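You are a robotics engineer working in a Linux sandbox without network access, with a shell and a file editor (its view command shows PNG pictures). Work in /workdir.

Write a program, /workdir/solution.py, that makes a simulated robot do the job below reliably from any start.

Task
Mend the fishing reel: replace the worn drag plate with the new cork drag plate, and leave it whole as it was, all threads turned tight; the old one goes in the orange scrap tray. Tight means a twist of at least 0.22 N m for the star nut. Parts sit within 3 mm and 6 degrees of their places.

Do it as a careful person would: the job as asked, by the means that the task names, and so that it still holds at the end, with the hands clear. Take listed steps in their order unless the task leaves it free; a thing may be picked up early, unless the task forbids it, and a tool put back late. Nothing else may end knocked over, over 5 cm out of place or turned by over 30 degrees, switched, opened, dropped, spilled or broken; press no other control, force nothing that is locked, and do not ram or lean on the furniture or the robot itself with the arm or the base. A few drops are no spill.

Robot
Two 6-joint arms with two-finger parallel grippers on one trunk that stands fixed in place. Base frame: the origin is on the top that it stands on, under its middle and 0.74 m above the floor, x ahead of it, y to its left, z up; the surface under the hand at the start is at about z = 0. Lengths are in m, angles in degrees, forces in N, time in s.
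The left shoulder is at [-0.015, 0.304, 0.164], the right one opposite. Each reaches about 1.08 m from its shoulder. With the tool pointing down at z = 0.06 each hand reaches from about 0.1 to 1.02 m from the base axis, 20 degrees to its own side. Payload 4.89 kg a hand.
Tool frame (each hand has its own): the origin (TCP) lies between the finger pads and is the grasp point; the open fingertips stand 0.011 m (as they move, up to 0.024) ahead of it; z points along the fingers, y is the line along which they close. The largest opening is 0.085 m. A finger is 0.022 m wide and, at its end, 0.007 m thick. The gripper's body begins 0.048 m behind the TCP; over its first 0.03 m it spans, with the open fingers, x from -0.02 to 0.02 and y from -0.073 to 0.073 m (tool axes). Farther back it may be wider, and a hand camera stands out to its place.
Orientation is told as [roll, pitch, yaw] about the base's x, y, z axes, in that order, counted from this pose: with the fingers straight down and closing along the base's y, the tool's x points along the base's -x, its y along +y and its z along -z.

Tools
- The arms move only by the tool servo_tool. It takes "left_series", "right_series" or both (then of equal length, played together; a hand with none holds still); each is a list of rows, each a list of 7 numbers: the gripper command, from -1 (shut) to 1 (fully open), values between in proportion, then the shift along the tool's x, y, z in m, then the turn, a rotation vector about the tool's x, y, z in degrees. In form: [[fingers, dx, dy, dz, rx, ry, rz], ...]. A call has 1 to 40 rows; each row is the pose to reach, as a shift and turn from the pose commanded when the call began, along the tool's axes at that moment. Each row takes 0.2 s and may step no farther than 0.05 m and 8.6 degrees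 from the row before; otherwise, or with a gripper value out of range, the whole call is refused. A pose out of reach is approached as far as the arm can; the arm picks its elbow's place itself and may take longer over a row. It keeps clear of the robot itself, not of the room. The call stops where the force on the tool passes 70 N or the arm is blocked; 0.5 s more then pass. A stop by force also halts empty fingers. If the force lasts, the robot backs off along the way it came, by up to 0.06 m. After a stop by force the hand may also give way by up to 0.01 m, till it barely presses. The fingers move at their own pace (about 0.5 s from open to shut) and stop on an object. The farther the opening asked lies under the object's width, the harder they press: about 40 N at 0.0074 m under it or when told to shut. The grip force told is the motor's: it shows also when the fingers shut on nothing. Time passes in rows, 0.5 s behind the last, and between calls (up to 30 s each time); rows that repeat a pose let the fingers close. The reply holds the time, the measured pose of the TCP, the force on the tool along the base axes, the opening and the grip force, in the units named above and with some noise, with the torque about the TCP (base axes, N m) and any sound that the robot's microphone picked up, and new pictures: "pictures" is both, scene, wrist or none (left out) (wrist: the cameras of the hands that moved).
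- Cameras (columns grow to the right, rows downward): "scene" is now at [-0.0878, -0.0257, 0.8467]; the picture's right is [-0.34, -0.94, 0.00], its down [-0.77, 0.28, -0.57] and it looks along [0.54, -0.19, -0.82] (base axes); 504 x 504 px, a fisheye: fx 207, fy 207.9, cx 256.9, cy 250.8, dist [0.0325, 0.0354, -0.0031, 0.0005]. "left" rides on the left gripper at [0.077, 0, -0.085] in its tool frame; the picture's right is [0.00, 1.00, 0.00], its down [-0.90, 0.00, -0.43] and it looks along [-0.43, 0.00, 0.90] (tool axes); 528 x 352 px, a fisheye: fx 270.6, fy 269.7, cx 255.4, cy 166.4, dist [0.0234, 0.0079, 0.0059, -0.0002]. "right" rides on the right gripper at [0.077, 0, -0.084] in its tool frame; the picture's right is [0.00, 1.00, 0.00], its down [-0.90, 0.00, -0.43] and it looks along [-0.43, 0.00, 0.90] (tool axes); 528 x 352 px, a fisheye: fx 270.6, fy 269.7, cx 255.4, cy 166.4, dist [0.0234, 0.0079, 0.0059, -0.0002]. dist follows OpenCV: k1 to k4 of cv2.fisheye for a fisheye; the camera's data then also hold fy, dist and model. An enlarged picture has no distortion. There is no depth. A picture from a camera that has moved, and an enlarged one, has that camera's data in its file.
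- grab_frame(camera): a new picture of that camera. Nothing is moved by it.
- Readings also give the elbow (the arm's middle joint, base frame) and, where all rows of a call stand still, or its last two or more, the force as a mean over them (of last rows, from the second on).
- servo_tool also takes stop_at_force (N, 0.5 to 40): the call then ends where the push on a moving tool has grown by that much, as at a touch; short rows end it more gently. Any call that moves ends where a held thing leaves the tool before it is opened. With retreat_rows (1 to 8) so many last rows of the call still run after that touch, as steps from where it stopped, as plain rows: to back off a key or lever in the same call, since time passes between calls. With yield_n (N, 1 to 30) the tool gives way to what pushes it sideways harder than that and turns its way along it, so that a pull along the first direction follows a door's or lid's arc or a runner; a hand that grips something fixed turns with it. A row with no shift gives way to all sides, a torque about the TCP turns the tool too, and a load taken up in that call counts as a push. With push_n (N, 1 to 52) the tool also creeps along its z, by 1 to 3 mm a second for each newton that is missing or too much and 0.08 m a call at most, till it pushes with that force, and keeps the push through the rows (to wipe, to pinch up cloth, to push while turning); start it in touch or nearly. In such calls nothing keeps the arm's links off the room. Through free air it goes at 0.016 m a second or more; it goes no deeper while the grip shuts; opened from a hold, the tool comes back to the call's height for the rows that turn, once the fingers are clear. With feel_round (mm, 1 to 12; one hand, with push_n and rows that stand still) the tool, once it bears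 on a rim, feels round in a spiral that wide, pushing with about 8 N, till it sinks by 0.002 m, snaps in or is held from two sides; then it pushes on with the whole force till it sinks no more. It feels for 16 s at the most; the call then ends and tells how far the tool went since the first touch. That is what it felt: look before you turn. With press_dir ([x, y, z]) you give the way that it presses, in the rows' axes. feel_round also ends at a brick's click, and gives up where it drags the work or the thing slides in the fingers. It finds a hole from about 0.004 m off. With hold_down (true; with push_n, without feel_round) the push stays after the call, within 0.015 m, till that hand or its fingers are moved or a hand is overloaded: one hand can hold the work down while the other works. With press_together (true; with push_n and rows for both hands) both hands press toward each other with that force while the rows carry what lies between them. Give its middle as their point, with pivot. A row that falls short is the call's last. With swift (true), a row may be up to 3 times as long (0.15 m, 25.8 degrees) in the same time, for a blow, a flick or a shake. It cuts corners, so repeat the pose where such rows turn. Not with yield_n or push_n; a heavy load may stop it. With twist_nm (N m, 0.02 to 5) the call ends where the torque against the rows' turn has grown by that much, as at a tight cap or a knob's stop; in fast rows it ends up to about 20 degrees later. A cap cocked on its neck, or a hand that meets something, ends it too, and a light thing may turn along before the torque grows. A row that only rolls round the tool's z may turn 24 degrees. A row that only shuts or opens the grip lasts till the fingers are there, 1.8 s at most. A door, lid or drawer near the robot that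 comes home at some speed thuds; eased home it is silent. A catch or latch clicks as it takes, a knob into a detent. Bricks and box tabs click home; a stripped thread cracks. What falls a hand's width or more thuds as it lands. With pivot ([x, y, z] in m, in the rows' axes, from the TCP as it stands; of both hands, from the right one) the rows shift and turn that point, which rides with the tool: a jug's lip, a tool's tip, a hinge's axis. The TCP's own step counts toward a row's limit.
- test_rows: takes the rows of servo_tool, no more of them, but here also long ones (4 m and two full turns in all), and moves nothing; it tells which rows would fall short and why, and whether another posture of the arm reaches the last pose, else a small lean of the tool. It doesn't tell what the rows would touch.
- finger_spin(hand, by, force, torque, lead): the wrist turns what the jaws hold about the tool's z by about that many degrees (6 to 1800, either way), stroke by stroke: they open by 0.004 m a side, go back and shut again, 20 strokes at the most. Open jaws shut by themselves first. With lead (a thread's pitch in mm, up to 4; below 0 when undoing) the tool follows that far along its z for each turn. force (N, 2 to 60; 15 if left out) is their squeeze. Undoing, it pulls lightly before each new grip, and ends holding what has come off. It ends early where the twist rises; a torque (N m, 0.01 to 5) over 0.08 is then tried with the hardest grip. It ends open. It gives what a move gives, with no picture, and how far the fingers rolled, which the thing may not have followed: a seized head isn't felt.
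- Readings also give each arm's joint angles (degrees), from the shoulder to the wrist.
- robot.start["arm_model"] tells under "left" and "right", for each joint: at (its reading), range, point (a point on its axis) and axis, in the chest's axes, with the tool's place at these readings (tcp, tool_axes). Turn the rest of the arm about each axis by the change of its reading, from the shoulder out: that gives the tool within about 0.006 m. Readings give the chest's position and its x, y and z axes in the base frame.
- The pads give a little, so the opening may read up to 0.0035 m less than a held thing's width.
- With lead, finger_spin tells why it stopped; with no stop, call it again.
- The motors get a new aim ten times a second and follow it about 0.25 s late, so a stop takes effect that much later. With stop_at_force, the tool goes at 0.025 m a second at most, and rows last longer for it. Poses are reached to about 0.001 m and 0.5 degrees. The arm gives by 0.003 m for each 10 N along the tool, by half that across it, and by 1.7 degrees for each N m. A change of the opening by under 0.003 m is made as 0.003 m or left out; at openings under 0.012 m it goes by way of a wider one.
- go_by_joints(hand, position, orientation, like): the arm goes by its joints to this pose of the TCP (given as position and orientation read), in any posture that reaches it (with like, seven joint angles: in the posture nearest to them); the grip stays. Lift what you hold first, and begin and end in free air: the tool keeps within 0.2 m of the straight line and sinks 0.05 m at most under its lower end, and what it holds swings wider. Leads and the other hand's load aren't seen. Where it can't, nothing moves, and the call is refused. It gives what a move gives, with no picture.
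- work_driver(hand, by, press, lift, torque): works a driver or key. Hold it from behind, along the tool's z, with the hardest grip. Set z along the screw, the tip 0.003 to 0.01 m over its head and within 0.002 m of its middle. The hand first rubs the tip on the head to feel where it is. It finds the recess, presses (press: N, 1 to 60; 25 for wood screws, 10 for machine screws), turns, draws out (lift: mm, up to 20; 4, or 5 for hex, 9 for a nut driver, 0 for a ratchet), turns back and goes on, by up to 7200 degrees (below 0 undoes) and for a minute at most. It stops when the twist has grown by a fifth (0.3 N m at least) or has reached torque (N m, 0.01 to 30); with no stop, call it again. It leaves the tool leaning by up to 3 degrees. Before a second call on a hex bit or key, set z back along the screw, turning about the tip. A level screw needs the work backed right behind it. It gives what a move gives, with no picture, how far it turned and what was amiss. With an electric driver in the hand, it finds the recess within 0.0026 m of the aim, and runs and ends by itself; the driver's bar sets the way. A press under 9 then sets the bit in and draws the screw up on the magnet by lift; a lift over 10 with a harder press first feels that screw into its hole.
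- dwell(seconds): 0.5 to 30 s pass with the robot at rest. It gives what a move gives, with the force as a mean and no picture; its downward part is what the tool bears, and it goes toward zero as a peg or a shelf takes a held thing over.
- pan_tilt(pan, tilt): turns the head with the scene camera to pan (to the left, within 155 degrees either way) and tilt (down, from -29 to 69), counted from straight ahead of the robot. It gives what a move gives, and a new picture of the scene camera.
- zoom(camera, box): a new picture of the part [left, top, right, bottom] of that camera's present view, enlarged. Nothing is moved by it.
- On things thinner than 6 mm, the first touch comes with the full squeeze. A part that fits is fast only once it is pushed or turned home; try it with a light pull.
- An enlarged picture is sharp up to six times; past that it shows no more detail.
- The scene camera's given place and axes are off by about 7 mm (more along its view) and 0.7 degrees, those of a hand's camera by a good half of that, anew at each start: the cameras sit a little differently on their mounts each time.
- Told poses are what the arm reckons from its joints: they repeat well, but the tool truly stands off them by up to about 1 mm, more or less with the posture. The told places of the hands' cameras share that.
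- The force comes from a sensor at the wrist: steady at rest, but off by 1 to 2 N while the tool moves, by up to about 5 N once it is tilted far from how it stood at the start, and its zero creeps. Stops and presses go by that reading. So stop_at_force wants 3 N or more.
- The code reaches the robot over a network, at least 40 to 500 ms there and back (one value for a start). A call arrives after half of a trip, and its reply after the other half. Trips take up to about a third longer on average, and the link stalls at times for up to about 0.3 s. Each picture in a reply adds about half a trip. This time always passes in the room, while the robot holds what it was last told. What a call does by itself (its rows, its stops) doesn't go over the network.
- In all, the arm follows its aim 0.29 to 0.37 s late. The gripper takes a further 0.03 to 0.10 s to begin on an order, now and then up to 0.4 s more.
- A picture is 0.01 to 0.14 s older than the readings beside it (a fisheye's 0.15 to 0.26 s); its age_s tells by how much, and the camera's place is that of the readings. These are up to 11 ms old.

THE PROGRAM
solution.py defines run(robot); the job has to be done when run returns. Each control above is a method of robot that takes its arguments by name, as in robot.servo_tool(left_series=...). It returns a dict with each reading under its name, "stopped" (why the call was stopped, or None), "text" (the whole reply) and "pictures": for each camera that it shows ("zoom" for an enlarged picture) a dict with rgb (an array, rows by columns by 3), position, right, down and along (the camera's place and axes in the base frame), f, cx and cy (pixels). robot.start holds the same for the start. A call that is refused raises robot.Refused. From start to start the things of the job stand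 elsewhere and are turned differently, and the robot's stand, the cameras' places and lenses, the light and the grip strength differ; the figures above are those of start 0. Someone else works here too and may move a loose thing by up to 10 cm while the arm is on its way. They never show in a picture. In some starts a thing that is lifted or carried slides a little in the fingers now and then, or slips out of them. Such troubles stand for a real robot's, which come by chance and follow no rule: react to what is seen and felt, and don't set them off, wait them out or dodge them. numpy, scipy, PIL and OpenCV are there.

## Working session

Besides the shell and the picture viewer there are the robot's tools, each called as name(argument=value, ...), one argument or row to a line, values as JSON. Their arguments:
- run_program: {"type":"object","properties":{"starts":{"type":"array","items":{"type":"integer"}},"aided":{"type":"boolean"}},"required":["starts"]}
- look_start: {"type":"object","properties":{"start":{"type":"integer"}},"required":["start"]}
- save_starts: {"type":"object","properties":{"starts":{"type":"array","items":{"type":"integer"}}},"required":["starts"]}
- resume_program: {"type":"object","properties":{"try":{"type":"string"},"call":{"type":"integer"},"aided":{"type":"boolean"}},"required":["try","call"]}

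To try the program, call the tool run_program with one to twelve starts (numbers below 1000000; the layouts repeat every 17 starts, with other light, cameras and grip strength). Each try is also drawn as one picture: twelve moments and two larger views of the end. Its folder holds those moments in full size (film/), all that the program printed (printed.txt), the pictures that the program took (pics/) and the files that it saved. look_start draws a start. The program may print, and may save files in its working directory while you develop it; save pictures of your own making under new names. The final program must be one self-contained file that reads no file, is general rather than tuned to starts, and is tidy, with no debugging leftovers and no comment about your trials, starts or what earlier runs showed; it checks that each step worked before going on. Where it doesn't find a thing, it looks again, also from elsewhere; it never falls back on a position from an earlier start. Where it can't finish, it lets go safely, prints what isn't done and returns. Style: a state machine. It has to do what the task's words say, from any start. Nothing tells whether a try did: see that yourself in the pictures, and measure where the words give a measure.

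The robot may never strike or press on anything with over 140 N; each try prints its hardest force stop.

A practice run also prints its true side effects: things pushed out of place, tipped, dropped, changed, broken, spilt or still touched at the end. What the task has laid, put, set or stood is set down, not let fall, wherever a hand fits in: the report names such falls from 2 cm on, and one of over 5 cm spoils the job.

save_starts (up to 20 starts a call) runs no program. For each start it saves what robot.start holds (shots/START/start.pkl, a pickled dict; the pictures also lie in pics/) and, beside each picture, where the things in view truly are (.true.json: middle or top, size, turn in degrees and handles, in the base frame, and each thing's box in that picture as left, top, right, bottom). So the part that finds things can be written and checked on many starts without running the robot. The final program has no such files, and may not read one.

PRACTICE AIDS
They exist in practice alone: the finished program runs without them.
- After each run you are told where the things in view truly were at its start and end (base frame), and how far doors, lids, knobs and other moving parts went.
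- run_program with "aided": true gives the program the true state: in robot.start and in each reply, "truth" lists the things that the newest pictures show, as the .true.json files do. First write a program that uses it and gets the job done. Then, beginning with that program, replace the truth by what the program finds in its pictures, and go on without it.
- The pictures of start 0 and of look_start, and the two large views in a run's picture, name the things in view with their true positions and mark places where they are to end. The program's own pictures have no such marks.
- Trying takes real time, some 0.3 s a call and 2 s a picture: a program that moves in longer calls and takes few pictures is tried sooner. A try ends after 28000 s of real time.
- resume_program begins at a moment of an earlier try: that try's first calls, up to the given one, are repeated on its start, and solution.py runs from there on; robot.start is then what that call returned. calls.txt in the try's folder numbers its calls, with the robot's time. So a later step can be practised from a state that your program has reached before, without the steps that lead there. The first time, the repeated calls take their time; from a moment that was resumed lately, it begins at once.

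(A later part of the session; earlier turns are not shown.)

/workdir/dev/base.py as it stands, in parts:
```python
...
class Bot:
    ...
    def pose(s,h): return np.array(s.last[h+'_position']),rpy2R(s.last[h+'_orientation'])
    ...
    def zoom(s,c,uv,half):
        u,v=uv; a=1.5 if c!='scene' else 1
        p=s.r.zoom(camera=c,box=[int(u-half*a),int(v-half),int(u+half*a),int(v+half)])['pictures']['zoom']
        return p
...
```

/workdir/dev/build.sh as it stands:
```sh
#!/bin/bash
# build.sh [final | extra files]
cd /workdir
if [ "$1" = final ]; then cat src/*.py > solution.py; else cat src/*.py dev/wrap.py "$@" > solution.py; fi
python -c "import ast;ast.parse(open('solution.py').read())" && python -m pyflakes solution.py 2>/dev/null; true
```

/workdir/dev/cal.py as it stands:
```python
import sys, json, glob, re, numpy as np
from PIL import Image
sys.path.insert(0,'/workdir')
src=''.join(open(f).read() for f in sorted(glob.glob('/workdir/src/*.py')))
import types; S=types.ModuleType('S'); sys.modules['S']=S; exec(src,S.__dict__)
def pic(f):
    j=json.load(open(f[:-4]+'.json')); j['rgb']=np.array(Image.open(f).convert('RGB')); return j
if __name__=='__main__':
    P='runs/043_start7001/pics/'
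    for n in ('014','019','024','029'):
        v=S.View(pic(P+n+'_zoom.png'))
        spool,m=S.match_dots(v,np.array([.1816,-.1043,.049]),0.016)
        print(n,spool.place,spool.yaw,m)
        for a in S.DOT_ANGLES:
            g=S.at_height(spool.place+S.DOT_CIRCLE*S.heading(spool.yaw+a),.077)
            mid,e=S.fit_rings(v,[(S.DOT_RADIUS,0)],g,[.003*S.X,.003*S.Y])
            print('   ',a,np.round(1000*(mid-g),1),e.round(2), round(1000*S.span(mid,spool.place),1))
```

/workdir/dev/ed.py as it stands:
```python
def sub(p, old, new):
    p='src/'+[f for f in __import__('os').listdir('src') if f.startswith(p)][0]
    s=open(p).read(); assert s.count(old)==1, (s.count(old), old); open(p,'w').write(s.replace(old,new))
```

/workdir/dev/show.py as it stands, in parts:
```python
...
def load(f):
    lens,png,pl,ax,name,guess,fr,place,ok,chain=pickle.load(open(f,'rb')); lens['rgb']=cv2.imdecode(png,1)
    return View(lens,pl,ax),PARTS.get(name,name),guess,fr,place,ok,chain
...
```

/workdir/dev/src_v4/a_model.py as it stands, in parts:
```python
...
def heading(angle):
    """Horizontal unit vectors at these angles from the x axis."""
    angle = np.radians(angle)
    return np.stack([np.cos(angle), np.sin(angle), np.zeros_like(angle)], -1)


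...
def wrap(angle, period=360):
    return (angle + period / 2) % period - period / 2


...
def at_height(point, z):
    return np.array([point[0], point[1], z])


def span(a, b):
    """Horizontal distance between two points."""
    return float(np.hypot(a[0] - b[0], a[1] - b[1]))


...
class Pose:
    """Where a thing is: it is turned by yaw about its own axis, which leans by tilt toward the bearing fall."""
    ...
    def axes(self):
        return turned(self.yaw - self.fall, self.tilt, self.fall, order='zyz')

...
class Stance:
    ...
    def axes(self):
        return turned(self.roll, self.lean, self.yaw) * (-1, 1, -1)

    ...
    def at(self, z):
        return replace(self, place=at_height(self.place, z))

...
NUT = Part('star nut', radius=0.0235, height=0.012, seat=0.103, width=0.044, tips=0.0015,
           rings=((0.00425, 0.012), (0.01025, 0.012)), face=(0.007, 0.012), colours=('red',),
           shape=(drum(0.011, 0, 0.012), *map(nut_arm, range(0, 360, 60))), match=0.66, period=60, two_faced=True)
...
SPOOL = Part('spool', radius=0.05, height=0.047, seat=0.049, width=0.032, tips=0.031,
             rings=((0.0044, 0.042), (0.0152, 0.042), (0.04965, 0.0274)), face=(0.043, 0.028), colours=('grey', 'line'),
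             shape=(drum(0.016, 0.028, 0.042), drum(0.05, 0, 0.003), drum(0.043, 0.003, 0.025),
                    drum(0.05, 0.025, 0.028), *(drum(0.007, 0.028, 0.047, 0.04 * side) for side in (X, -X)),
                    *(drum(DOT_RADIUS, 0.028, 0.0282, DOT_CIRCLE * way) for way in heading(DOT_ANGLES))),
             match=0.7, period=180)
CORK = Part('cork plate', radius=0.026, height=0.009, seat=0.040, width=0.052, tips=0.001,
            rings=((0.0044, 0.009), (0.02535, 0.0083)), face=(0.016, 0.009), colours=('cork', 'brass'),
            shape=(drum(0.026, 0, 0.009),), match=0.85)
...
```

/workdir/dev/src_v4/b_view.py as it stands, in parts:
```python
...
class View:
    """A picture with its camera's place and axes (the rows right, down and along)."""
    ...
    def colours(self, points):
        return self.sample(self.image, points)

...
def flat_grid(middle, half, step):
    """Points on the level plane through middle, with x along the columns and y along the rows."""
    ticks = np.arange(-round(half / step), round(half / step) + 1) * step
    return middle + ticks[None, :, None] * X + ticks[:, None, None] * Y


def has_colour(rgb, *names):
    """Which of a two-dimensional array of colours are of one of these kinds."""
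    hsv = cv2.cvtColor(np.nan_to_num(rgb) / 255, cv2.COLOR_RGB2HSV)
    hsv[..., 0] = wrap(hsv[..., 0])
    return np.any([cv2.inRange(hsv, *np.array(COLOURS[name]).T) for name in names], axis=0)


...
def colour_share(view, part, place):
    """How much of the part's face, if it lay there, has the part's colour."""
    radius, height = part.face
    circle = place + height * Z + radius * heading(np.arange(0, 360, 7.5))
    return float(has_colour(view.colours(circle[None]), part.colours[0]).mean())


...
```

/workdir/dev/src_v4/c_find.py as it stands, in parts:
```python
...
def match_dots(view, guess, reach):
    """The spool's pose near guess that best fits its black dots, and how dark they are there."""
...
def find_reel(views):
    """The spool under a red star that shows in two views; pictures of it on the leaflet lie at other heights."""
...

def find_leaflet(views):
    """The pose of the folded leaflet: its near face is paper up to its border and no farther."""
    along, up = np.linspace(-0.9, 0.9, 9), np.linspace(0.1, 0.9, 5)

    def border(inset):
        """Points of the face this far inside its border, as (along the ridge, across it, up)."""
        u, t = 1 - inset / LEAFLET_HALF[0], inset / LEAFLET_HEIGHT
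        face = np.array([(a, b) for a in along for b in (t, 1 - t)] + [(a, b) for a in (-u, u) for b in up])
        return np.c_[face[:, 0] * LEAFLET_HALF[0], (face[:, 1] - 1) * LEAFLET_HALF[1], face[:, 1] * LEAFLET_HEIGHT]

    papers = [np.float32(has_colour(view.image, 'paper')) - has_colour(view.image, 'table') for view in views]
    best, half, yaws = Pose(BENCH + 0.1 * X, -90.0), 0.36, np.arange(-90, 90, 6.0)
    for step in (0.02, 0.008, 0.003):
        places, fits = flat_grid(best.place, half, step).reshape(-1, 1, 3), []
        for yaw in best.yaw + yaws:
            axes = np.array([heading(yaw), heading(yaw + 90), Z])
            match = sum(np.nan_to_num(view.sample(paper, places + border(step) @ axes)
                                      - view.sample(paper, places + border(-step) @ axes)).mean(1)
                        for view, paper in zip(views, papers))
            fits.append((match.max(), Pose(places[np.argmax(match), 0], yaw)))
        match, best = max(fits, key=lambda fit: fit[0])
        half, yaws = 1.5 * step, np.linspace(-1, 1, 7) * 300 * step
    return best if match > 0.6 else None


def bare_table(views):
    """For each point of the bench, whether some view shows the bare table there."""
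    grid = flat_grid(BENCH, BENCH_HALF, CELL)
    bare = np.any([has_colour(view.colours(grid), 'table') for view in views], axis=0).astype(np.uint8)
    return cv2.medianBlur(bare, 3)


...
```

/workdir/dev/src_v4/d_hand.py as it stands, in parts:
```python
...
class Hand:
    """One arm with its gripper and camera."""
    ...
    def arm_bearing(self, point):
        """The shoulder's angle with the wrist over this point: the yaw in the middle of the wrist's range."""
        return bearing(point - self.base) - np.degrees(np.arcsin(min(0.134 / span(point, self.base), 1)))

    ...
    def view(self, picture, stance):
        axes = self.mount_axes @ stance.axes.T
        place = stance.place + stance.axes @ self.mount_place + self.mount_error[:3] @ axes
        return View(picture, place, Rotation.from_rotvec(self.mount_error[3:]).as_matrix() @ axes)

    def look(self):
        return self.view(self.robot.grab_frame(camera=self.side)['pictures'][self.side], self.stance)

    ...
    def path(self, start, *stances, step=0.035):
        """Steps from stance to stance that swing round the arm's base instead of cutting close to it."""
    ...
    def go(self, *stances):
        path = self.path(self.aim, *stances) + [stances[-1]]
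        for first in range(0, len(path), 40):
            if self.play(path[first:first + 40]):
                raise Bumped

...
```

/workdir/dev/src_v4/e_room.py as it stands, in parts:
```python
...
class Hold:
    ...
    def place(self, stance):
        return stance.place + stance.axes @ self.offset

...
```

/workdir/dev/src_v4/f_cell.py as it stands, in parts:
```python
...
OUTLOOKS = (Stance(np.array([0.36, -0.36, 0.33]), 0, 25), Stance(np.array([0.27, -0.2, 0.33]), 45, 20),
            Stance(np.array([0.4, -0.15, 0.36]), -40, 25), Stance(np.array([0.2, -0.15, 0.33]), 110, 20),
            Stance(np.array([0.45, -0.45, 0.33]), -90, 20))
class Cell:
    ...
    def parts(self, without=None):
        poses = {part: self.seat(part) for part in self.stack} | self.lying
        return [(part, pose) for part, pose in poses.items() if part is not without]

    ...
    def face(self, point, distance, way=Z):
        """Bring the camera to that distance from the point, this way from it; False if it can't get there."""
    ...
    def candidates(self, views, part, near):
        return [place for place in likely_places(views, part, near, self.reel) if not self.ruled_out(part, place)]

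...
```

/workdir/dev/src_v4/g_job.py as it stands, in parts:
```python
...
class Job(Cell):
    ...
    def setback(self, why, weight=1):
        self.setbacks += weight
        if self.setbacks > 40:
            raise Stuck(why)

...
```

```bash
cd /workdir && cat > dev/cal2.py <<'EOF'
from cal import *
import time
P='runs/043_start7001/pics/'
pics=[pic(P+n+'_zoom.png') for n in ('014','019','024','029')]
for d in np.arange(-.03,.031,.005):
    t=time.time(); out=[]
    for p in pics:
        v=S.View(p); v=S.View(p,v.place+d*v.axes[2],v.axes)
        spool,m=S.match_dots(v,np.array([.1816,-.1043,.049]),0.016); out.append((round(m,2),np.round(1000*spool.place[:2],1).tolist()))
    print(round(d,3),round(sum(o[0] for o in out),2),out,round(time.time()-t,2))
EOF
cd dev && cd .. && PYTHONPATH=dev python dev/cal2.py; python - <<'EOF'
import glob,re,numpy as np
rows={}
for f in glob.glob('/workdir/runs/*/log.txt'):
    ms=[l for l in open(f) if l.startswith('   mount') and 'inf' not in l]
    if ms and int(f.split('/')[3][:3])>=20:
        v=[float(x) for x in re.findall(r'-?\d+\.?\d*',ms[-1])]
        rows[f.split('start')[1].split('/')[0]]=v[:6]+[v[-1]]
a=np.array(list(rows.values())); print(len(a)); print(a.std(0).round(2)); print(abs(a).max(0).round(2)); print(np.sort(a[:,-1])[-8:])
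EOF
```

```text
80
[2.38 2.5  4.33 0.3  0.24 0.33 0.03]
[ 5.3   6.1  10.7   0.86  0.65  1.11  0.23]
[0.151 0.154 0.156 0.159 0.163 0.175 0.19  0.234]Traceback (most recent call last):
  File "/workdir/dev/cal2.py", line 1, in <module>
    from cal import *
  File "/workdir/dev/cal.py", line 5, in <module>
    import types; S=types.ModuleType('S'); sys.modules['S']=S; exec(src,S.__dict__)
                                                               ~~~~^^^^^^^^^^^^^^^^
  File "<string>", line 10, in <module>
ModuleNotFoundError: No module named 'cv2'
```

```bash
cd /workdir && python dev/cal2.py
```

```text
-0.03 2.33 [(0.63, [175.6, -101.3]), (0.55, [184.6, -101.3]), (0.6, [175.6, -98.3]), (0.55, [178.6, -102.8])] 0.22
-0.025 2.43 [(0.65, [175.6, -101.3]), (0.57, [183.1, -99.8]), (0.63, [178.6, -98.3]), (0.58, [178.6, -105.8])] 0.23
-0.02 2.74 [(0.7, [177.1, -99.8]), (0.63, [183.1, -101.3]), (0.74, [177.1, -98.3]), (0.67, [178.6, -105.8])] 0.22
-0.015 2.78 [(0.71, [177.1, -99.8]), (0.62, [183.1, -102.8]), (0.78, [177.1, -99.8]), (0.67, [178.6, -105.8])] 0.22
-0.01 2.42 [(0.62, [178.6, -99.8]), (0.55, [183.1, -102.8]), (0.66, [175.6, -99.8]), (0.59, [177.1, -105.8])] 0.24
-0.005 2.36 [(0.61, [178.6, -96.8]), (0.56, [180.1, -102.8]), (0.63, [178.6, -99.8]), (0.56, [177.1, -107.3])] 0.22
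0.0 2.24 [(0.65, [180.1, -96.8]), (0.51, [180.1, -102.8]), (0.6, [177.1, -99.8]), (0.48, [177.1, -107.3])] 0.22
0.005 2.09 [(0.61, [180.1, -96.8]), (0.43, [183.1, -101.3]), (0.59, [175.6, -101.3]), (0.46, [178.6, -105.8])] 0.23
0.01 1.78 [(0.58, [180.1, -98.3]), (0.39, [180.1, -102.8]), (0.44, [172.6, -102.8]), (0.37, [178.6, -105.8])] 0.23
0.015 1.56 [(0.52, [180.1, -96.8]), (0.34, [180.1, -102.8]), (0.35, [174.1, -105.8]), (0.35, [178.6, -107.3])] 0.24
0.02 1.29 [(0.43, [180.1, -95.3]), (0.26, [181.6, -104.3]), (0.33, [172.6, -105.8]), (0.27, [177.1, -105.8])] 0.24
0.025 1.2 [(0.39, [181.6, -95.3]), (0.27, [180.1, -87.8]), (0.32, [186.1, -113.3]), (0.22, [168.1, -96.8])] 0.23
0.03 1.18 [(0.35, [183.1, -95.3]), (0.26, [193.6, -107.3]), (0.33, [198.1, -105.8]), (0.24, [189.1, -98.3])] 0.22
```

```bash
cd /workdir && cat dev/ed.py && cat > dev/p1.py <<'EOF'
from ed import sub
sub('c_find', '''def fit_mount(hand, shots, reel):''', '''def fit_depth(hand, shots, reel):
    """Find roughly how far the hand camera is off along its view, by the spread of the dots in these shots."""
    def match(depth):
        hand.mount_error = np.array([0, 0, depth, 0, 0, 0])
        return sum(match_dots(hand.view(*shot), at_height(reel.place, SPOOL.seat), 0.025)[1] for shot in shots)

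    hand.mount_error[2] = max(np.linspace(-0.03, 0.03, 11), key=match)


def fit_mount(hand, shots, reel):''')
sub('c_find', '''        spool, _ = match_dots(view, at_height(reel.place, SPOOL.seat), 0.016)''',
 '''        spool, _ = match_dots(view, at_height(reel.place, SPOOL.seat), 0.025)''')
EOF
python dev/p1.py; grep -n "fit_depth" -A8 src/c_find.py | head -12
```

```text
def sub(p, old, new):
    p='src/'+[f for f in __import__('os').listdir('src') if f.startswith(p)][0]
    s=open(p).read(); assert s.count(old)==1, (s.count(old), old); open(p,'w').write(s.replace(old,new))
90:def fit_depth(hand, shots, reel):
91-    """Find roughly how far the hand camera is off along its view, by the spread of the dots in these shots."""
92-    def match(depth):
93-        hand.mount_error = np.array([0, 0, depth, 0, 0, 0])
94-        return sum(match_dots(hand.view(*shot), at_height(reel.place, SPOOL.seat), 0.025)[1] for shot in shots)
95-
96-    hand.mount_error[2] = max(np.linspace(-0.03, 0.03, 11), key=match)
97-
98-
```

```bash
cd /workdir && cat > dev/p2.py <<'EOF'
from ed import sub
sub('g_', '''        hand, left = self.hand, Hand(self.robot, 'left')
        left.go(left.aim.at(0.45), replace(left.aim, place=np.array([0.37, 0.09, 0.55])))
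        self.robot.pan_tilt(pan=-20, tilt=58)
        views = [View(self.robot.zoom(camera='scene', box=[150, 135, 365, 350])['pictures']['zoom'])]
        for outlook in OUTLOOKS:
            hand.go(hand.aim.at(max(hand.aim.place[2], outlook.place[2])), outlook)
            views.append(hand.look())
            if len(views) < 3:
                continue
            reel, self.leaflet = find_reel(views), find_leaflet(views)
            self.tray = next(filter(None, map(find_tray, views[::-1])), None)
            if reel and self.leaflet and self.tray:
                foot_behind = heading(reel.yaw + 90) @ (self.leaflet.place - reel.place) > 0
                self.reel = Pose(reel.place, reel.yaw + (0 if foot_behind else 180))
                self.bare = bare_table(views)
                places = self.candidates(views[1:], CORK, reel.place)[:4]
''', '''        hand, left = self.hand, self.left
        left.go(left.aim.at(max(left.aim.place[2], 0.45)), replace(left.aim, place=OUT_OF_THE_WAY))
        self.robot.pan_tilt(pan=-20, tilt=58)
        self.overview = View(self.robot.zoom(camera='scene', box=[150, 135, 365, 350])['pictures']['zoom'])
        self.wide_shots = []
        for outlook in OUTLOOKS:
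            hand.go(hand.aim.at(max(hand.aim.place[2], outlook.place[2])), outlook)
            self.wide_shots.append((hand.look().lens, hand.stance))
            views = self.wide_views()
            if len(views) > 2 and (reel := find_reel(views)) and self.map_table():
                foot_behind = heading(reel.yaw + 90) @ (self.leaflet.place - reel.place) > 0
                self.reel = Pose(reel.place, reel.yaw + (0 if foot_behind else 180))
                places = self.candidates(views[1:], CORK, reel.place)[:4]
''')
sub('g_', '''        middle = hand.arm_bearing(self.reel.place)
''', '''        middle = hand.arm_bearing(self.reel.place) + wrap(3 * self.setbacks, 80)
''')
sub('g_', '''        for _ in range(2):
            self.reel, misfit = fit_mount(hand, shots, self.reel)
        if misfit > 0.0004:
            self.setback('the spool could not be measured')
            return self.survey
        return self.decide
''', '''        fit_depth(hand, shots, self.reel)
        for _ in range(2):
            self.reel, misfit = fit_mount(hand, shots, self.reel)
        if misfit > 0.0004:
            self.setback('the spool could not be measured', weight=7)
            hand.mount_error = np.zeros(6)
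            return self.survey
        self.map_table()
        self.calibrated = True
        return self.decide
''')
sub('g_', '''        return self.survey if self.bare is None else self.park if carrying else self.decide''',
 '''        return self.survey if not self.calibrated else self.park if carrying else self.decide''')
sub('g_', '''        self.part = NUT             # the part being dealt with
''', '''        self.calibrated = False
        self.part = NUT             # the part being dealt with
''')
sub('f_', '''        self.hand = Hand(robot, 'right')
''', '''        self.hand, self.left = Hand(robot, 'right'), Hand(robot, 'left')
        self.overview = None                        # the scene camera's view of the table
        self.wide_shots = []                        # the hand's (picture, stance) shots of it
''')
sub('f_', '''REAR = -0.03 ''', '''OUT_OF_THE_WAY = np.array([0.37, 0.09, 0.55])
REAR = -0.03 ''')
sub('f_', '''    # looking

''', '''    # looking

    def wide_views(self):
        return [self.overview, *(self.hand.view(*shot) for shot in self.wide_shots)]

    def map_table(self):
        """Place the leaflet, the tray and the bare table by the wide views; tell whether all are known."""
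        views = self.wide_views()
        self.leaflet = find_leaflet(views) or self.leaflet
        self.tray = next(filter(None, map(find_tray, views[::-1])), self.tray)
        self.bare = bare_table(views)
        return bool(self.leaflet and self.tray)

''')
sub('f_', '''np.linalg.norm(place - pose.place) < other.radius for other, pose in self.parts())''', '''np.linalg.norm(place - pose.place) < other.radius for other, pose in self.parts(part))''')
EOF
python dev/p2.py && dev/build.sh && awk 'length>120' src/*.py
cat > dev/cal3.py <<'EOF'
"""survey + calibration offline, with inflated camera errors"""
from cal import *
from scipy.spatial.transform import Rotation as R
from multiprocessing import Pool
import os, time
class FakeHand:
    def __init__(s, extra): s.mount_error=np.zeros(6); s.extra=extra
    def view(s,p,_):
        v=S.View(p); ax=v.axes/np.linalg.norm(v.axes,axis=1)[:,None]
        place=v.place+s.extra[:3]@ax; ax=R.from_rotvec(s.extra[3:]).as_matrix()@ax
        return S.View(p,place+s.mount_error[:3]@ax,R.from_rotvec(s.mount_error[3:]).as_matrix()@ax)
def shots_of(run):
    calls=[l for l in open(run+'/log.txt')]
    fs=sorted(glob.glob(run+'/pics/*.png')); fs=[f for f in fs if not os.path.basename(f).startswith('000')]
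    over=[f for f in fs if 'zoom' in f][0]
    wide=[]
    for f in fs[fs.index(over)+1:]:
        if 'right' in f: wide.append(f)
        else: break
    cal=[]
    for f in fs[fs.index(wide[-1])+1:]:
        if 'zoom' in f and json.load(open(f[:-4]+'.json'))['position'][2]<0.30: cal.append(f)
        if len(cal)==4: break
    return over,wide,cal
def one(a):
    run,seed,k=a; rng=np.random.default_rng(seed)
    over,wide,cal=shots_of(run)
    extra=k*rng.normal(size=6)*np.array([.0025,.0025,.0045,.005,.005,.005]); h=FakeHand(extra)
    sc=FakeHand(k*rng.normal(size=6)*np.array([.004,.004,.008,.009,.009,.009])).view(pic(over),0)
    ws=[pic(f) for f in wide]; views=[sc]+[h.view(p,0) for p in ws]
    reel=S.find_reel(views); leaf=S.find_leaflet(views); tray=next(filter(None,map(S.find_tray,views[::-1])),None)
    if not(reel and leaf and tray): return run,extra,('survey',bool(reel),bool(leaf),bool(tray))
    shots=[(pic(f),0) for f in cal]; r0=reel; t=time.process_time()
    S.fit_depth(h,shots,reel); t=time.process_time()-t
    for _ in range(2): reel,mis=S.fit_mount(h,shots,reel)
    views=[sc]+[h.view(p,0) for p in ws]
    leaf2=S.find_leaflet(views); tray2=next(filter(None,map(S.find_tray,views[::-1])),None)
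    return run,extra,('ok',reel.place,mis,h.mount_error,r0.place,leaf,leaf2,tray,tray2,t)
if __name__=='__main__':
    import pickle, cv2; cv2.setNumThreads(1)
    runs=sorted(glob.glob('runs/043_*')+glob.glob('runs/039_*')+glob.glob('runs/037_*'))
    jobs=[(r,0,0) for r in runs]+[(r,i+1,2.0) for i,r in enumerate(runs*2)]
    with Pool(os.cpu_count()) as p: out=p.map(one,jobs,1)
    base={r:o for r,e,o in out[:len(runs)]}
    for r,e,o in out:
        b=base[r]
        if o[0]!='ok' or b[0]!='ok': print(r,(1000*e[:3]).round(1),o[:4] if o[0]!='ok' else 'base bad'); continue
        d=lambda p,q: -1 if p is None or q is None else 1000*S.span(p.place,q.place)
        row=[1000*S.span(o[1],b[1]),1000*o[2],1000*S.span(o[4],b[1]),d(o[5],b[6]),d(o[6],b[6]),d(o[7],b[8]),d(o[8],b[8]),o[9]]
        if '7001' in r or row[0]>0.3 or row[1]>0.25 or min(row)<0: print(r,(1000*e[:3]).round(1),(1000*o[3][:3]).round(1),np.round(row,2), (1000*o[1]).round(1))
        base.setdefault('rows',[]).append(row)
    a=np.array(base['rows']); print(len(a),'of',len(out),'axis,misfit,rough,leaf0,leaf1,tray0,tray1,t'); print(np.percentile(a,[50,90,100],axis=0).round(2))
EOF
nproc; time timeout 560 python dev/cal3.py
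```

```text
2
real	9m20.016s
user	0m1.108s
sys	0m0.124s
```

```bash
cd /workdir && pkill -f cal3.py; (OMP_NUM_THREADS=1 OPENBLAS_NUM_THREADS=1 python - <<'EOF'
import sys,time; sys.path.insert(0,'/workdir/dev')
import cal3, numpy as np
t=time.time(); r,e,o=cal3.one(('runs/043_start7001',0,0)); print(time.time()-t, o[0], o[1].round(4), o[2], (1000*o[3]).round(1), o[4].round(4)); print([ (p.place.round(4),round(p.yaw,1)) for p in o[5:9]], o[9])
EOF
)
```

```text
13.316286563873291 ok [ 0.1795 -0.1023  0.    ] 9.48292276659274e-05 [ -1.9   0.  -16.   -2.2   7.8  -4.1] [ 0.1726 -0.0892  0.049 ]
[(array([0.353, 0.072, 0.   ]), np.float64(-44.8)), (array([0.353, 0.078, 0.   ]), np.float64(-44.8)), (array([ 0.3061, -0.1845,  0.    ]), 113.0), (array([ 0.3106, -0.1887,  0.    ]), 113.2)] 5.010638419
```

```bash
cd /workdir && OMP_NUM_THREADS=1 OPENBLAS_NUM_THREADS=1 python dev/cal3.py > dev/cal3.out 2>&1; cat dev/cal3.out
```

```text
Still running in the background as job /tmp/bash_jobs.1000/25cd4881370f (pid 10862).
```

```bash
cd /workdir && cat dev/cal3.out
```

```text
runs/037_start308 [ 0. -0.  0.] [-1.9 -5.   4.1] [ 0.    0.13  3.5  -1.   -1.    0.95  0.    5.63] [ 252.2 -173.7    0. ]
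runs/043_start7001 [ 0. -0.  0.] [ -1.9   0.  -16. ] [ 0.    0.09 14.84  6.    0.    6.17  0.    5.11] [ 179.5 -102.3    0. ]
runs/037_start308 [ -4.    1.2 -14.9] ('survey', True, False, True)
runs/043_start7001 [ 1.8 -0.  -4.8] [ -3.7  -0.2 -11.2] [1.000e-02 1.100e-01 1.030e+01 1.476e+01 1.410e+00 1.286e+01 3.000e-02
 5.490e+00] [ 179.5 -102.3    0. ]
runs/043_start7004 [-6.   0.7 -2.1] ('survey', True, False, True)
runs/037_start308 [-2.3 -3.1  1.2] [ 0.3 -2.1  2.9] [ 0.    0.12  2.58 -1.   -1.    1.19  0.16  5.51] [ 252.2 -173.7    0. ]
runs/039_start410 [-5.   8.  17.3] ('survey', True, False, True)
runs/043_start7001 [-2.8 -5.3  9.6] [  1.1   5.1 -25.6] [1.000e-02 1.300e-01 1.075e+01 2.435e+01 1.628e+01 1.613e+01 2.500e-01
 5.200e+00] [ 179.5 -102.3    0. ]
runs/043_start7004 [ -2.6  -0.9 -12.9] ('survey', True, False, True)
runs/043_start7005 [-5.6  1.  11.2] ('survey', True, False, True)
103 of 108 axis,misfit,rough,leaf0,leaf1,tray0,tray1,t
[[1.000e-02 1.000e-01 9.130e+00 1.253e+01 1.410e+00 7.490e+00 4.000e-02
  5.200e+00]
 [4.000e-02 1.400e-01 1.698e+01 3.336e+01 2.114e+01 1.628e+01 8.000e-01
  5.580e+00]
 [1.100e-01 2.200e-01 3.261e+01 5.186e+01 6.500e+01 2.893e+01 2.290e+00
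  5.780e+00]]
```

```bash
cd /workdir && cat > dev/leaf.py <<'EOF'
from cal3 import *
import pickle
TRUE={5:(.362,.034,-50),6:(.616,-.102,-103),7:(.529,-.001,-43),8:(.308,.075,-36),9:(.639,-.18,-89),10:(.588,-.168,-99),11:(.508,.049,-48),12:(.617,-.034,-95),13:(.647,-.122,-85),14:(.363,.068,-44),15:(.421,-.029,-47),16:(.576,-.243,-103),0:(.37,.003,-47),1:(.427,.029,-34),2:(.472,.055,-31),3:(.511,.038,-46),4:(.39,.008,-42)}
def data():
    out={}
    for run in sorted(glob.glob('runs/*/log.txt')):
        run=run[:-8]
        if int(run[5:8])<28: continue
        st=int(run.split('start')[1])
        ms=[l for l in open(run+'/log.txt') if l.startswith('   mount') and 'inf' not in l]
        try: over,wide,cal=shots_of(run)
        except Exception: continue
        if st==7001: me=np.array([-.0019,0,-.016,-.0022,.0078,-.0041])
        elif ms:
            v=[float(x) for x in re.findall(r'-?\d+\.?\d*',ms[-1])]; me=np.r_[np.array(v[:3])/1000,np.radians(v[3:6])]
        else: continue
        out[st]=(run,over,wide,me)
    return out
def err(p,st):
    if p is None: return np.full(3,np.nan)
    t=TRUE[st%17]; d=p.place-np.array([t[0],t[1],0])
    return np.array([1000*d@S.heading(t[2]),1000*d@S.heading(t[2]+90),S.wrap(p.yaw-t[2],180)])
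def views_of(d,cal,extra=np.zeros(6),sextra=np.zeros(6)):
    run,over,wide,me=d; h=FakeHand(extra)
    if cal: h.mount_error=me
    return [FakeHand(sextra).view(pic(over),0)]+[h.view(pic(f),0) for f in wide]
exec(src[src.index('def find_leaflet'):src.index('def bare_table')].replace('return best if match > 0.6 else None','return best, match').replace('def find_leaflet','def fl'),S.__dict__)
def job(a):
    st,d=a; o=[]
    for views in (views_of(d,0),views_of(d,1),views_of(d,1)[1:]):
        p,m=S.fl(views); o+= [*err(p,st),m]
    return st,len(d[2]),o
if __name__=='__main__':
    D=data()
    with Pool(2) as p: out=p.map(job,list(D.items()),1)
    np.set_printoptions(suppress=True,linewidth=200)
    a=np.array([o for _,_,o in out]); print(len(a))
    for st,n,o in out:
        if min(o[3],o[7])<0.75 or abs(np.array(o)[[0,4]]).max()>20 or n>2: print(st,st%17,n,np.round(o,1))
    print(np.percentile(abs(a),[0,10,50,90,100],axis=0).round(2))
EOF
time OMP_NUM_THREADS=1 OPENBLAS_NUM_THREADS=1 timeout 570 python dev/leaf.py
```

```text
79
100 15 2 [ -4.2  -0.1   0.6   1.  -21.9  -1.5   0.6   1.1   0.    0.   -0.2   1.1]
205 1 2 [-43.3   3.4  -1.2   0.9 -20.    1.    0.    0.9  -2.2  -0.3   0.    1. ]
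306 0 2 [-20.4  -4.2  -0.2   1.   -1.5   1.4  -0.2   1.   -1.5   1.4  -0.2   1. ]
308 2 2 [-6.5  3.1 -0.6  0.6 -4.3 14.9 -0.6  0.6  3.4 -3.8 -1.   0.7]
410 2 2 [  -0.9   -0.5    1.     0.7  -11.3   -4.5   -1.     0.8   30.6 -175.3   73.     0.5]
7005 1 2 [-23.9  -0.4   0.    0.6 -23.9  -0.4   0.    0.7   0.6  -4.4   0.4   0.7]
7009 5 4 [-10.5  -1.6   0.8   0.8 -19.5  -4.5   0.    0.8   5.4  -4.5   0.    1. ]
[[  0.     0.     0.     0.62   0.     0.     0.     0.6    0.     0.     0.     0.53]
 [  0.59   0.51   0.     0.85   0.59   0.27   0.     0.86   0.47   0.28   0.     0.76]
 [  3.03   3.6    0.6    1.22   3.08   1.49   0.2    1.28   1.62   1.32   0.2    1.05]
 [ 11.32   7.91   1.     1.58  13.22   4.48   1.     1.68   6.06   3.08   1.     1.25]
 [ 43.29  14.62   5.     1.95  23.85  20.67   2.6    1.95  32.23 175.25  73.     1.34]]
real	3m8.507s
user	6m6.031s
sys	0m2.475s
```

```bash
cd /workdir && cat > dev/leaf2.py <<'EOF'
from leaf import *
import cv2
D=data(); rows=[]
for st in (308,410,7005):
    row=[]
    for v in views_of(D[st],1):
        im=v.lens['rgb'].copy(); m=S.has_colour(v.image,'paper')>0; t=S.has_colour(v.image,'table')>0
        ov=im.copy(); ov[m]=(0.5*ov[m]+(127,0,127)); ov[t]=(0.5*ov[t]+(0,127,0))
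        r=lambda x: cv2.resize(x,(int(x.shape[1]*200/x.shape[0]),200),interpolation=cv2.INTER_AREA)
        row+=[r(im),r(ov)]
    rows.append(np.hstack(row))
Image.fromarray(np.vstack(rows)).save('pics/m.png')
EOF
python dev/leaf2.py
```

```text
(no output)
```

View /workdir/pics/m.png

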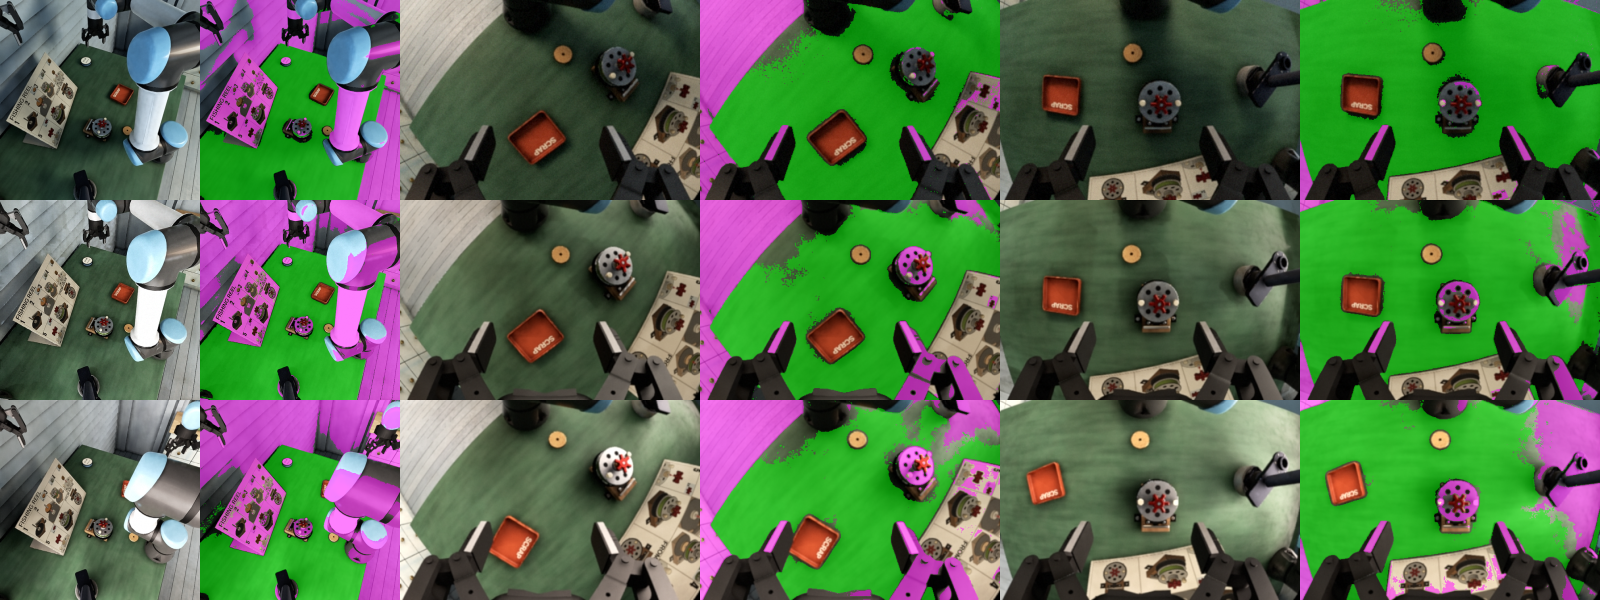

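```bash
cd /workdir && cat > dev/colours.py <<'EOF'
from leaf import *
import cv2, collections
D=data(); acc=collections.defaultdict(dict)
def hsv(rgb):
    h=cv2.cvtColor(np.float32(np.nan_to_num(rgb)).reshape(1,-1,3)/255,cv2.COLOR_RGB2HSV)[0]; h[:,0]=S.wrap(h[:,0]); return h
PARTS={p.name:p for p in (S.NUT,S.COLLAR,S.SPOOL,S.CORK,S.WORN)}
share=collections.defaultdict(list)
for st,d in D.items():
    run=d[0]; per=collections.defaultdict(list)
    for f in sorted(glob.glob(run+'/see*.pkl')):
        lens,png,place,axes,name,guess,fr,pl,ok,chain=pickle.load(open(f,'rb'))
        if not ok: continue
        lens['rgb']=cv2.imdecode(png,1); v=S.View(lens,place,axes); p=PARTS[name]
        c=v.colours((pl+p.face[1]*S.Z+p.face[0]*S.heading(np.arange(0,360,7.5)))[None])
        per[name].append(np.median(hsv(c),0)); share[name].append((S.colour_share(v,p,pl),st,chain))
    for n,l in per.items(): acc[n][st]=np.array(l)
    vs=views_of(d,1); t=TRUE[st%17]
    for tag,views in (('scene',vs[:1]),('hand',vs[1:])):
        pts=np.array([t[0],t[1],0])+np.array([[a*.21*S.heading(t[2])+(b-1)*.0965*S.heading(t[2]+90)+b*.265*S.Z for a in np.linspace(-.95,.95,30)] for b in (.02,.03,.04)])
        c=np.concatenate([v.colours(pts).reshape(-1,3) for v in views]); c=c[~np.isnan(c[:,0])]; h=hsv(c); h=h[h[:,2]>np.percentile(h[:,2],50)]
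        acc['paper '+tag][st]=np.median(h,0)[None]
        g=S.flat_grid(np.array([.33,-.33,0]),.12,.004); c=np.concatenate([v.colours(g).reshape(-1,3) for v in views]); c=c[~np.isnan(c[:,0])]; h=hsv(c); k=(h[:,0]>70)&(h[:,0]<180)
        if k.sum()>100: acc['table '+tag][st]=np.median(h[k],0)[None]
        k=(h[:,0]>-10)&(h[:,0]<28)&(h[:,1]>.45)
        if k.sum()>300: acc['tray '+tag][st]=np.median(h[k],0)[None]
np.set_printoptions(suppress=True,linewidth=200)
for n,d in acc.items():
    a=np.concatenate(list(d.values())); print('%-12s'%n,len(d),len(a),' | '.join(str(np.percentile(a[:,k],[0,2,50,98,100]).round(2 if k else 0)) for k in range(3)))
for n,l in share.items(): print(n,[(round(s,2),st,c.split('/')[0]) for s,st,c in sorted(l)[:5]])
print(S.COLOURS)
EOF
time python dev/colours.py
```

```text
cork plate   79 473 [26. 27. 31. 39. 42.] | [0.35 0.45 0.57 0.69 0.76] | [0.18 0.26 0.6  0.88 1.  ]
star nut     78 540 [0. 1. 2. 5. 6.] | [0.7  0.75 0.92 0.96 0.97] | [0.15 0.19 0.41 0.92 1.  ]
collar       78 533 [33. 34. 40. 47. 60.] | [0.26 0.39 0.63 0.76 0.86] | [0.14 0.2  0.35 0.98 1.  ]
spool        78 739 [-170. -165. -144.  128.  168.] | [0.02 0.02 0.08 0.2  0.23] | [0.25 0.3  0.46 0.8  0.94]
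worn plate   77 251 [-155.  -87.   27.   69.  135.] | [0.06 0.07 0.22 0.43 0.5 ] | [0.01 0.02 0.06 0.13 0.18]
paper scene  79 79 [ 31.  34.  55. 139. 160.] | [0.03 0.04 0.14 0.39 0.41] | [0.15 0.17 0.62 0.82 0.86]
table scene  79 79 [ 94. 102. 126. 149. 152.] | [0.27 0.27 0.31 0.38 0.38] | [0.17 0.21 0.3  0.41 0.44]
paper hand   79 79 [ 30.  32.  45.  92. 134.] | [0.04 0.05 0.14 0.25 0.27] | [0.46 0.48 0.63 0.83 0.94]
table hand   79 79 [ 97. 102. 125. 148. 153.] | [0.26 0.26 0.3  0.39 0.42] | [0.14 0.16 0.31 0.44 0.51]
tray hand    61 61 [11. 12. 13. 14. 14.] | [0.7  0.71 0.79 0.84 0.85] | [0.23 0.24 0.45 0.66 0.8 ]
tray scene   38 38 [12. 12. 13. 14. 14.] | [0.73 0.74 0.79 0.84 0.85] | [0.26 0.27 0.47 0.64 0.68]
cork plate [(0.69, 503, 'fetch'), (0.69, 7009, 'fetch'), (0.69, 7009, 'fetch'), (0.71, 503, 'put_on'), (0.75, 507, 'fetch')]
star nut [(0.85, 505, 'fetch'), (1.0, 0, 'lift_off'), (1.0, 0, 'park'), (1.0, 0, 'unscrew'), (1.0, 1, 'lift_off')]
collar [(0.58, 205, 'fetch'), (0.75, 407, 'put_on'), (0.75, 7003, 'lift_off'), (0.77, 216, 'check_seat'), (0.77, 300, 'take_off')]
spool [(0.56, 308, 'fetch'), (0.6, 7004, 'lift_off'), (0.6, 7009, 'lift_off'), (0.62, 507, 'put_on'), (0.65, 507, 'lift_off')]
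worn plate [(0.88, 2, 'take_off'), (0.9, 401, 'take_off'), (0.9, 411, 'take_off'), (0.92, 302, 'take_off'), (0.92, 309, 'take_off')]
{'red': ((-25, 8), (0.3, 1), (0.08, 1)), 'orange': ((6, 24), (0.55, 1), (0.15, 1)), 'cork': ((20, 55), (0.18, 0.8), (0.15, 1)), 'brass': ((25, 75), (0.15, 1), (0.12, 1)), 'line': ((60, 100), (0.35, 1), (0.15, 1)), 'grey': ((-180, 180), (0, 0.4), (0.2, 1)), 'dark': ((-180, 180), (0, 1), (0.001, 0.42)), 'paper': ((-180, 180), (0, 0.2), (0.35, 1)), 'table': ((95, 172), (0.12, 0.7), (0.08, 0.8))}
real	0m59.813s
user	0m40.585s
sys	0m9.647s
```

```bash
cd /workdir && cat > dev/colours2.py <<'EOF'
from leaf import *
import cv2, collections
D=data()
PARTS={p.name:p for p in (S.NUT,S.COLLAR,S.SPOOL,S.CORK,S.WORN)}
def hsv(rgb):
    h=cv2.cvtColor(np.float32(np.nan_to_num(rgb)).reshape(1,-1,3)/255,cv2.COLOR_RGB2HSV)[0]; h[:,0]=S.wrap(h[:,0]); return h
def table(v):
    c=np.nan_to_num(v.colours(S.flat_grid(S.BENCH,.25,.005))).reshape(-1,3); h=hsv(c); k=(h[:,0]>60)&(h[:,0]<180)&(h[:,1]>.15)
    return np.median(c[k],0),k.sum()
raw=collections.defaultdict(list); T={}
for st,d in D.items():
    run=d[0]; vs=views_of(d,1); t=TRUE[st%17]; T[st]={'scene':table(vs[0]),'hand':table(vs[1]),'hand2':table(vs[2])}
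    for f in sorted(glob.glob(run+'/see*.pkl')):
        lens,png,place,axes,name,guess,fr,pl,ok,chain=pickle.load(open(f,'rb'))
        if not ok: continue
        lens['rgb']=cv2.imdecode(png,1); v=S.View(lens,place,axes); p=PARTS[name]
        c=v.colours((pl+p.face[1]*S.Z+p.face[0]*S.heading(np.arange(0,360,7.5)))[None])[0]
        raw[name].append((st,'hand',c))
    for tag,views in (('scene',vs[:1]),('hand',vs[1:])):
        pts=np.array([t[0],t[1],0])+np.array([[a*.21*S.heading(t[2])+(b-1)*.0965*S.heading(t[2]+90)+b*.265*S.Z for a in np.linspace(-.95,.95,30)] for b in (.05,.06,.07)])
        c=np.concatenate([v.colours(pts).reshape(-1,3) for v in views]); c=c[~np.isnan(c[:,0])]; c=c[c.max(1)>np.percentile(c.max(1),50)]
        raw['paper '+tag].append((st,tag,c))
        g=S.flat_grid(np.array([.33,-.33,0]),.12,.004); c=np.concatenate([v.colours(g).reshape(-1,3) for v in views]); c=c[~np.isnan(c[:,0])]; h=hsv(c); k=(h[:,0]>70)&(h[:,0]<180)
        if k.sum()>100: raw['table '+tag].append((st,tag,c[k]))
        k=(h[:,0]>-10)&(h[:,0]<28)&(h[:,1]>.45)
        if k.sum()>300: raw['tray '+tag].append((st,tag,c[k]))
pickle.dump((raw,T),open('dev/col.pkl','wb'))
np.set_printoptions(suppress=True,linewidth=200)
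for tag in ('scene','hand','hand2'):
    a=np.array([T[s][tag][0] for s in T]); print(tag,np.median(a,0),'n',min(T[s][tag][1] for s in T),'chroma sd',np.log(a/a[:,1:2]).std(0).round(3),'bright sd',np.log(a[:,1]).std().round(3))
nom=np.median([T[s]['hand'][0] for s in T],0)
for power in (None,0,1):
  print('--',power)
  for n,l in raw.items():
    def gain(st,tag):
        if power is None: return 1
        g=nom/T[st][tag][0]; return g/g[1]*g[1]**power
    a=np.array([np.median(hsv(c*gain(st,tag)),0) for st,tag,c in l])
    print('%-12s'%n,' | '.join(str(np.percentile(a[:,k],[0,2,50,98,100]).round(2 if k else 0)) for k in range(3)))
EOF
time python dev/colours2.py; grep -h " NO " runs/0{28,37,38,39,40,43}*/log.txt | grep -v survey | awk '{print}' | sed -E 's/ +see[0-9]+ //; s/\[[-0-9. ]+\] off//' | awk '{ if ($0 ~ /edge \[(0\.[3-9]|0\.2[5-9])/) print }' | cut -c1-150 | head -20
```

```text
scene [54.961334 77.89284  57.480312] n 4341 chroma sd [0.049 0.    0.054] bright sd 0.156
hand [56.8156   78.08302  59.635174] n 6633 chroma sd [0.051 0.    0.05 ] bright sd 0.187
hand2 [57.56244  80.55841  58.597084] n 6073 chroma sd [0.051 0.    0.05 ] bright sd 0.202
-- None
cork plate   [26. 27. 31. 39. 42.] | [0.35 0.45 0.57 0.69 0.76] | [0.18 0.26 0.6  0.88 1.  ]
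star nut     [0. 1. 2. 5. 6.] | [0.7  0.75 0.92 0.96 0.97] | [0.15 0.19 0.41 0.92 1.  ]
collar       [33. 34. 40. 47. 60.] | [0.26 0.39 0.63 0.76 0.86] | [0.14 0.2  0.35 0.98 1.  ]
spool        [-170. -165. -144.  128.  168.] | [0.02 0.02 0.08 0.2  0.23] | [0.25 0.3  0.46 0.8  0.94]
worn plate   [-155.  -87.   27.   69.  135.] | [0.06 0.07 0.22 0.43 0.5 ] | [0.01 0.02 0.06 0.13 0.18]
paper scene  [ 30.  33.  49. 133. 157.] | [0.02 0.04 0.13 0.36 0.44] | [0.13 0.16 0.66 0.85 0.88]
table scene  [ 94. 102. 126. 149. 152.] | [0.27 0.27 0.31 0.38 0.38] | [0.17 0.21 0.3  0.41 0.44]
paper hand   [ 30.  31.  43.  89. 140.] | [0.04 0.05 0.14 0.24 0.26] | [0.46 0.5  0.68 0.89 0.97]
table hand   [ 97. 102. 125. 148. 153.] | [0.26 0.26 0.3  0.39 0.42] | [0.14 0.16 0.31 0.44 0.51]
tray hand    [11. 12. 13. 14. 14.] | [0.7  0.71 0.79 0.84 0.85] | [0.23 0.24 0.45 0.66 0.8 ]
tray scene   [12. 12. 13. 14. 14.] | [0.73 0.74 0.79 0.84 0.85] | [0.26 0.27 0.47 0.64 0.68]
-- 0
cork plate   [24. 26. 30. 37. 46.] | [0.36 0.47 0.57 0.66 0.75] | [0.17 0.26 0.61 0.91 1.08]
star nut     [-0.  0.  2.  4.  6.] | [0.72 0.75 0.92 0.96 0.97] | [0.17 0.2  0.42 0.94 1.07]
collar       [31. 33. 38. 45. 71.] | [0.24 0.38 0.63 0.74 0.84] | [0.14 0.2  0.36 0.96 1.07]
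spool        [-167. -163. -133.   29.   79.] | [0.01 0.02 0.09 0.18 0.23] | [0.28 0.32 0.47 0.8  0.97]
worn plate   [-115.  -37.   23.   37.   42.] | [0.06 0.07 0.21 0.34 0.38] | [0.01 0.02 0.06 0.13 0.18]
paper scene  [ 13.  15.  28. 114. 126.] | [0.03 0.04 0.12 0.31 0.34] | [0.13 0.16 0.68 0.87 0.91]
table scene  [125. 125. 128. 140. 145.] | [0.26 0.26 0.27 0.34 0.35] | [0.17 0.21 0.3  0.41 0.44]
paper hand   [13. 18. 33. 66. 75.] | [0.05 0.06 0.12 0.18 0.24] | [0.49 0.51 0.69 0.92 0.93]
table hand   [123. 124. 128. 137. 139.] | [0.25 0.26 0.28 0.35 0.35] | [0.14 0.16 0.31 0.44 0.51]
tray hand    [11. 11. 12. 14. 14.] | [0.72 0.73 0.79 0.85 0.86] | [0.24 0.26 0.46 0.67 0.75]
tray scene   [10. 10. 12. 13. 14.] | [0.73 0.75 0.8  0.83 0.84] | [0.27 0.29 0.48 0.64 0.65]
-- 1
cork plate   [24. 26. 30. 37. 46.] | [0.36 0.47 0.57 0.66 0.75] | [0.18 0.3  0.59 0.89 1.07]
star nut     [-0.  0.  2.  4.  6.] | [0.72 0.75 0.92 0.96 0.97] | [0.15 0.2  0.42 1.02 1.27]
collar       [31. 33. 38. 45. 71.] | [0.24 0.38 0.63 0.74 0.84] | [0.14 0.19 0.37 0.91 1.19]
spool        [-167. -163. -133.   29.   79.] | [0.01 0.02 0.09 0.18 0.23] | [0.24 0.31 0.46 0.82 1.19]
worn plate   [-115.  -37.   23.   37.   42.] | [0.06 0.07 0.21 0.34 0.38] | [0.02 0.03 0.06 0.12 0.15]
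paper scene  [ 13.  15.  28. 114. 126.] | [0.03 0.04 0.12 0.31 0.34] | [0.17 0.2  0.65 0.9  0.97]
table scene  [125. 125. 128. 140. 145.] | [0.26 0.26 0.27 0.34 0.35] | [0.18 0.23 0.3  0.34 0.34]
paper hand   [13. 18. 33. 66. 75.] | [0.05 0.06 0.12 0.18 0.24] | [0.5  0.54 0.67 0.92 0.99]
table hand   [123. 124. 128. 137. 139.] | [0.25 0.26 0.28 0.35 0.35] | [0.2  0.2  0.31 0.34 0.34]
tray hand    [11. 11. 12. 14. 14.] | [0.72 0.73 0.79 0.85 0.86] | [0.29 0.31 0.45 0.61 0.69]
tray scene   [10. 10. 12. 13. 14.] | [0.73 0.75 0.8  0.83 0.84] | [0.29 0.3  0.48 0.61 0.62]
recover/see_on_spindle/see spool NO  [0.6 0.6 7.0] edge [0.26 0.02 0.05] col 0.48 
recover/see_on_spindle/see collar NO  [0.5 0.1 -3.0] edge [0.33 0.03] col 0.00 
park/look_again/see_lying/see star nut NO  [5.1 -5.5 0.0] edge [0.29 0.19] col 0.65 
put_on/slide_down/check_hold/see spool NO  [0.1 0.1 0.0] edge [0.43 0.53 0.24] col 0.75 
real	0m39.388s
user	0m32.535s
sys	0m6.794s
```

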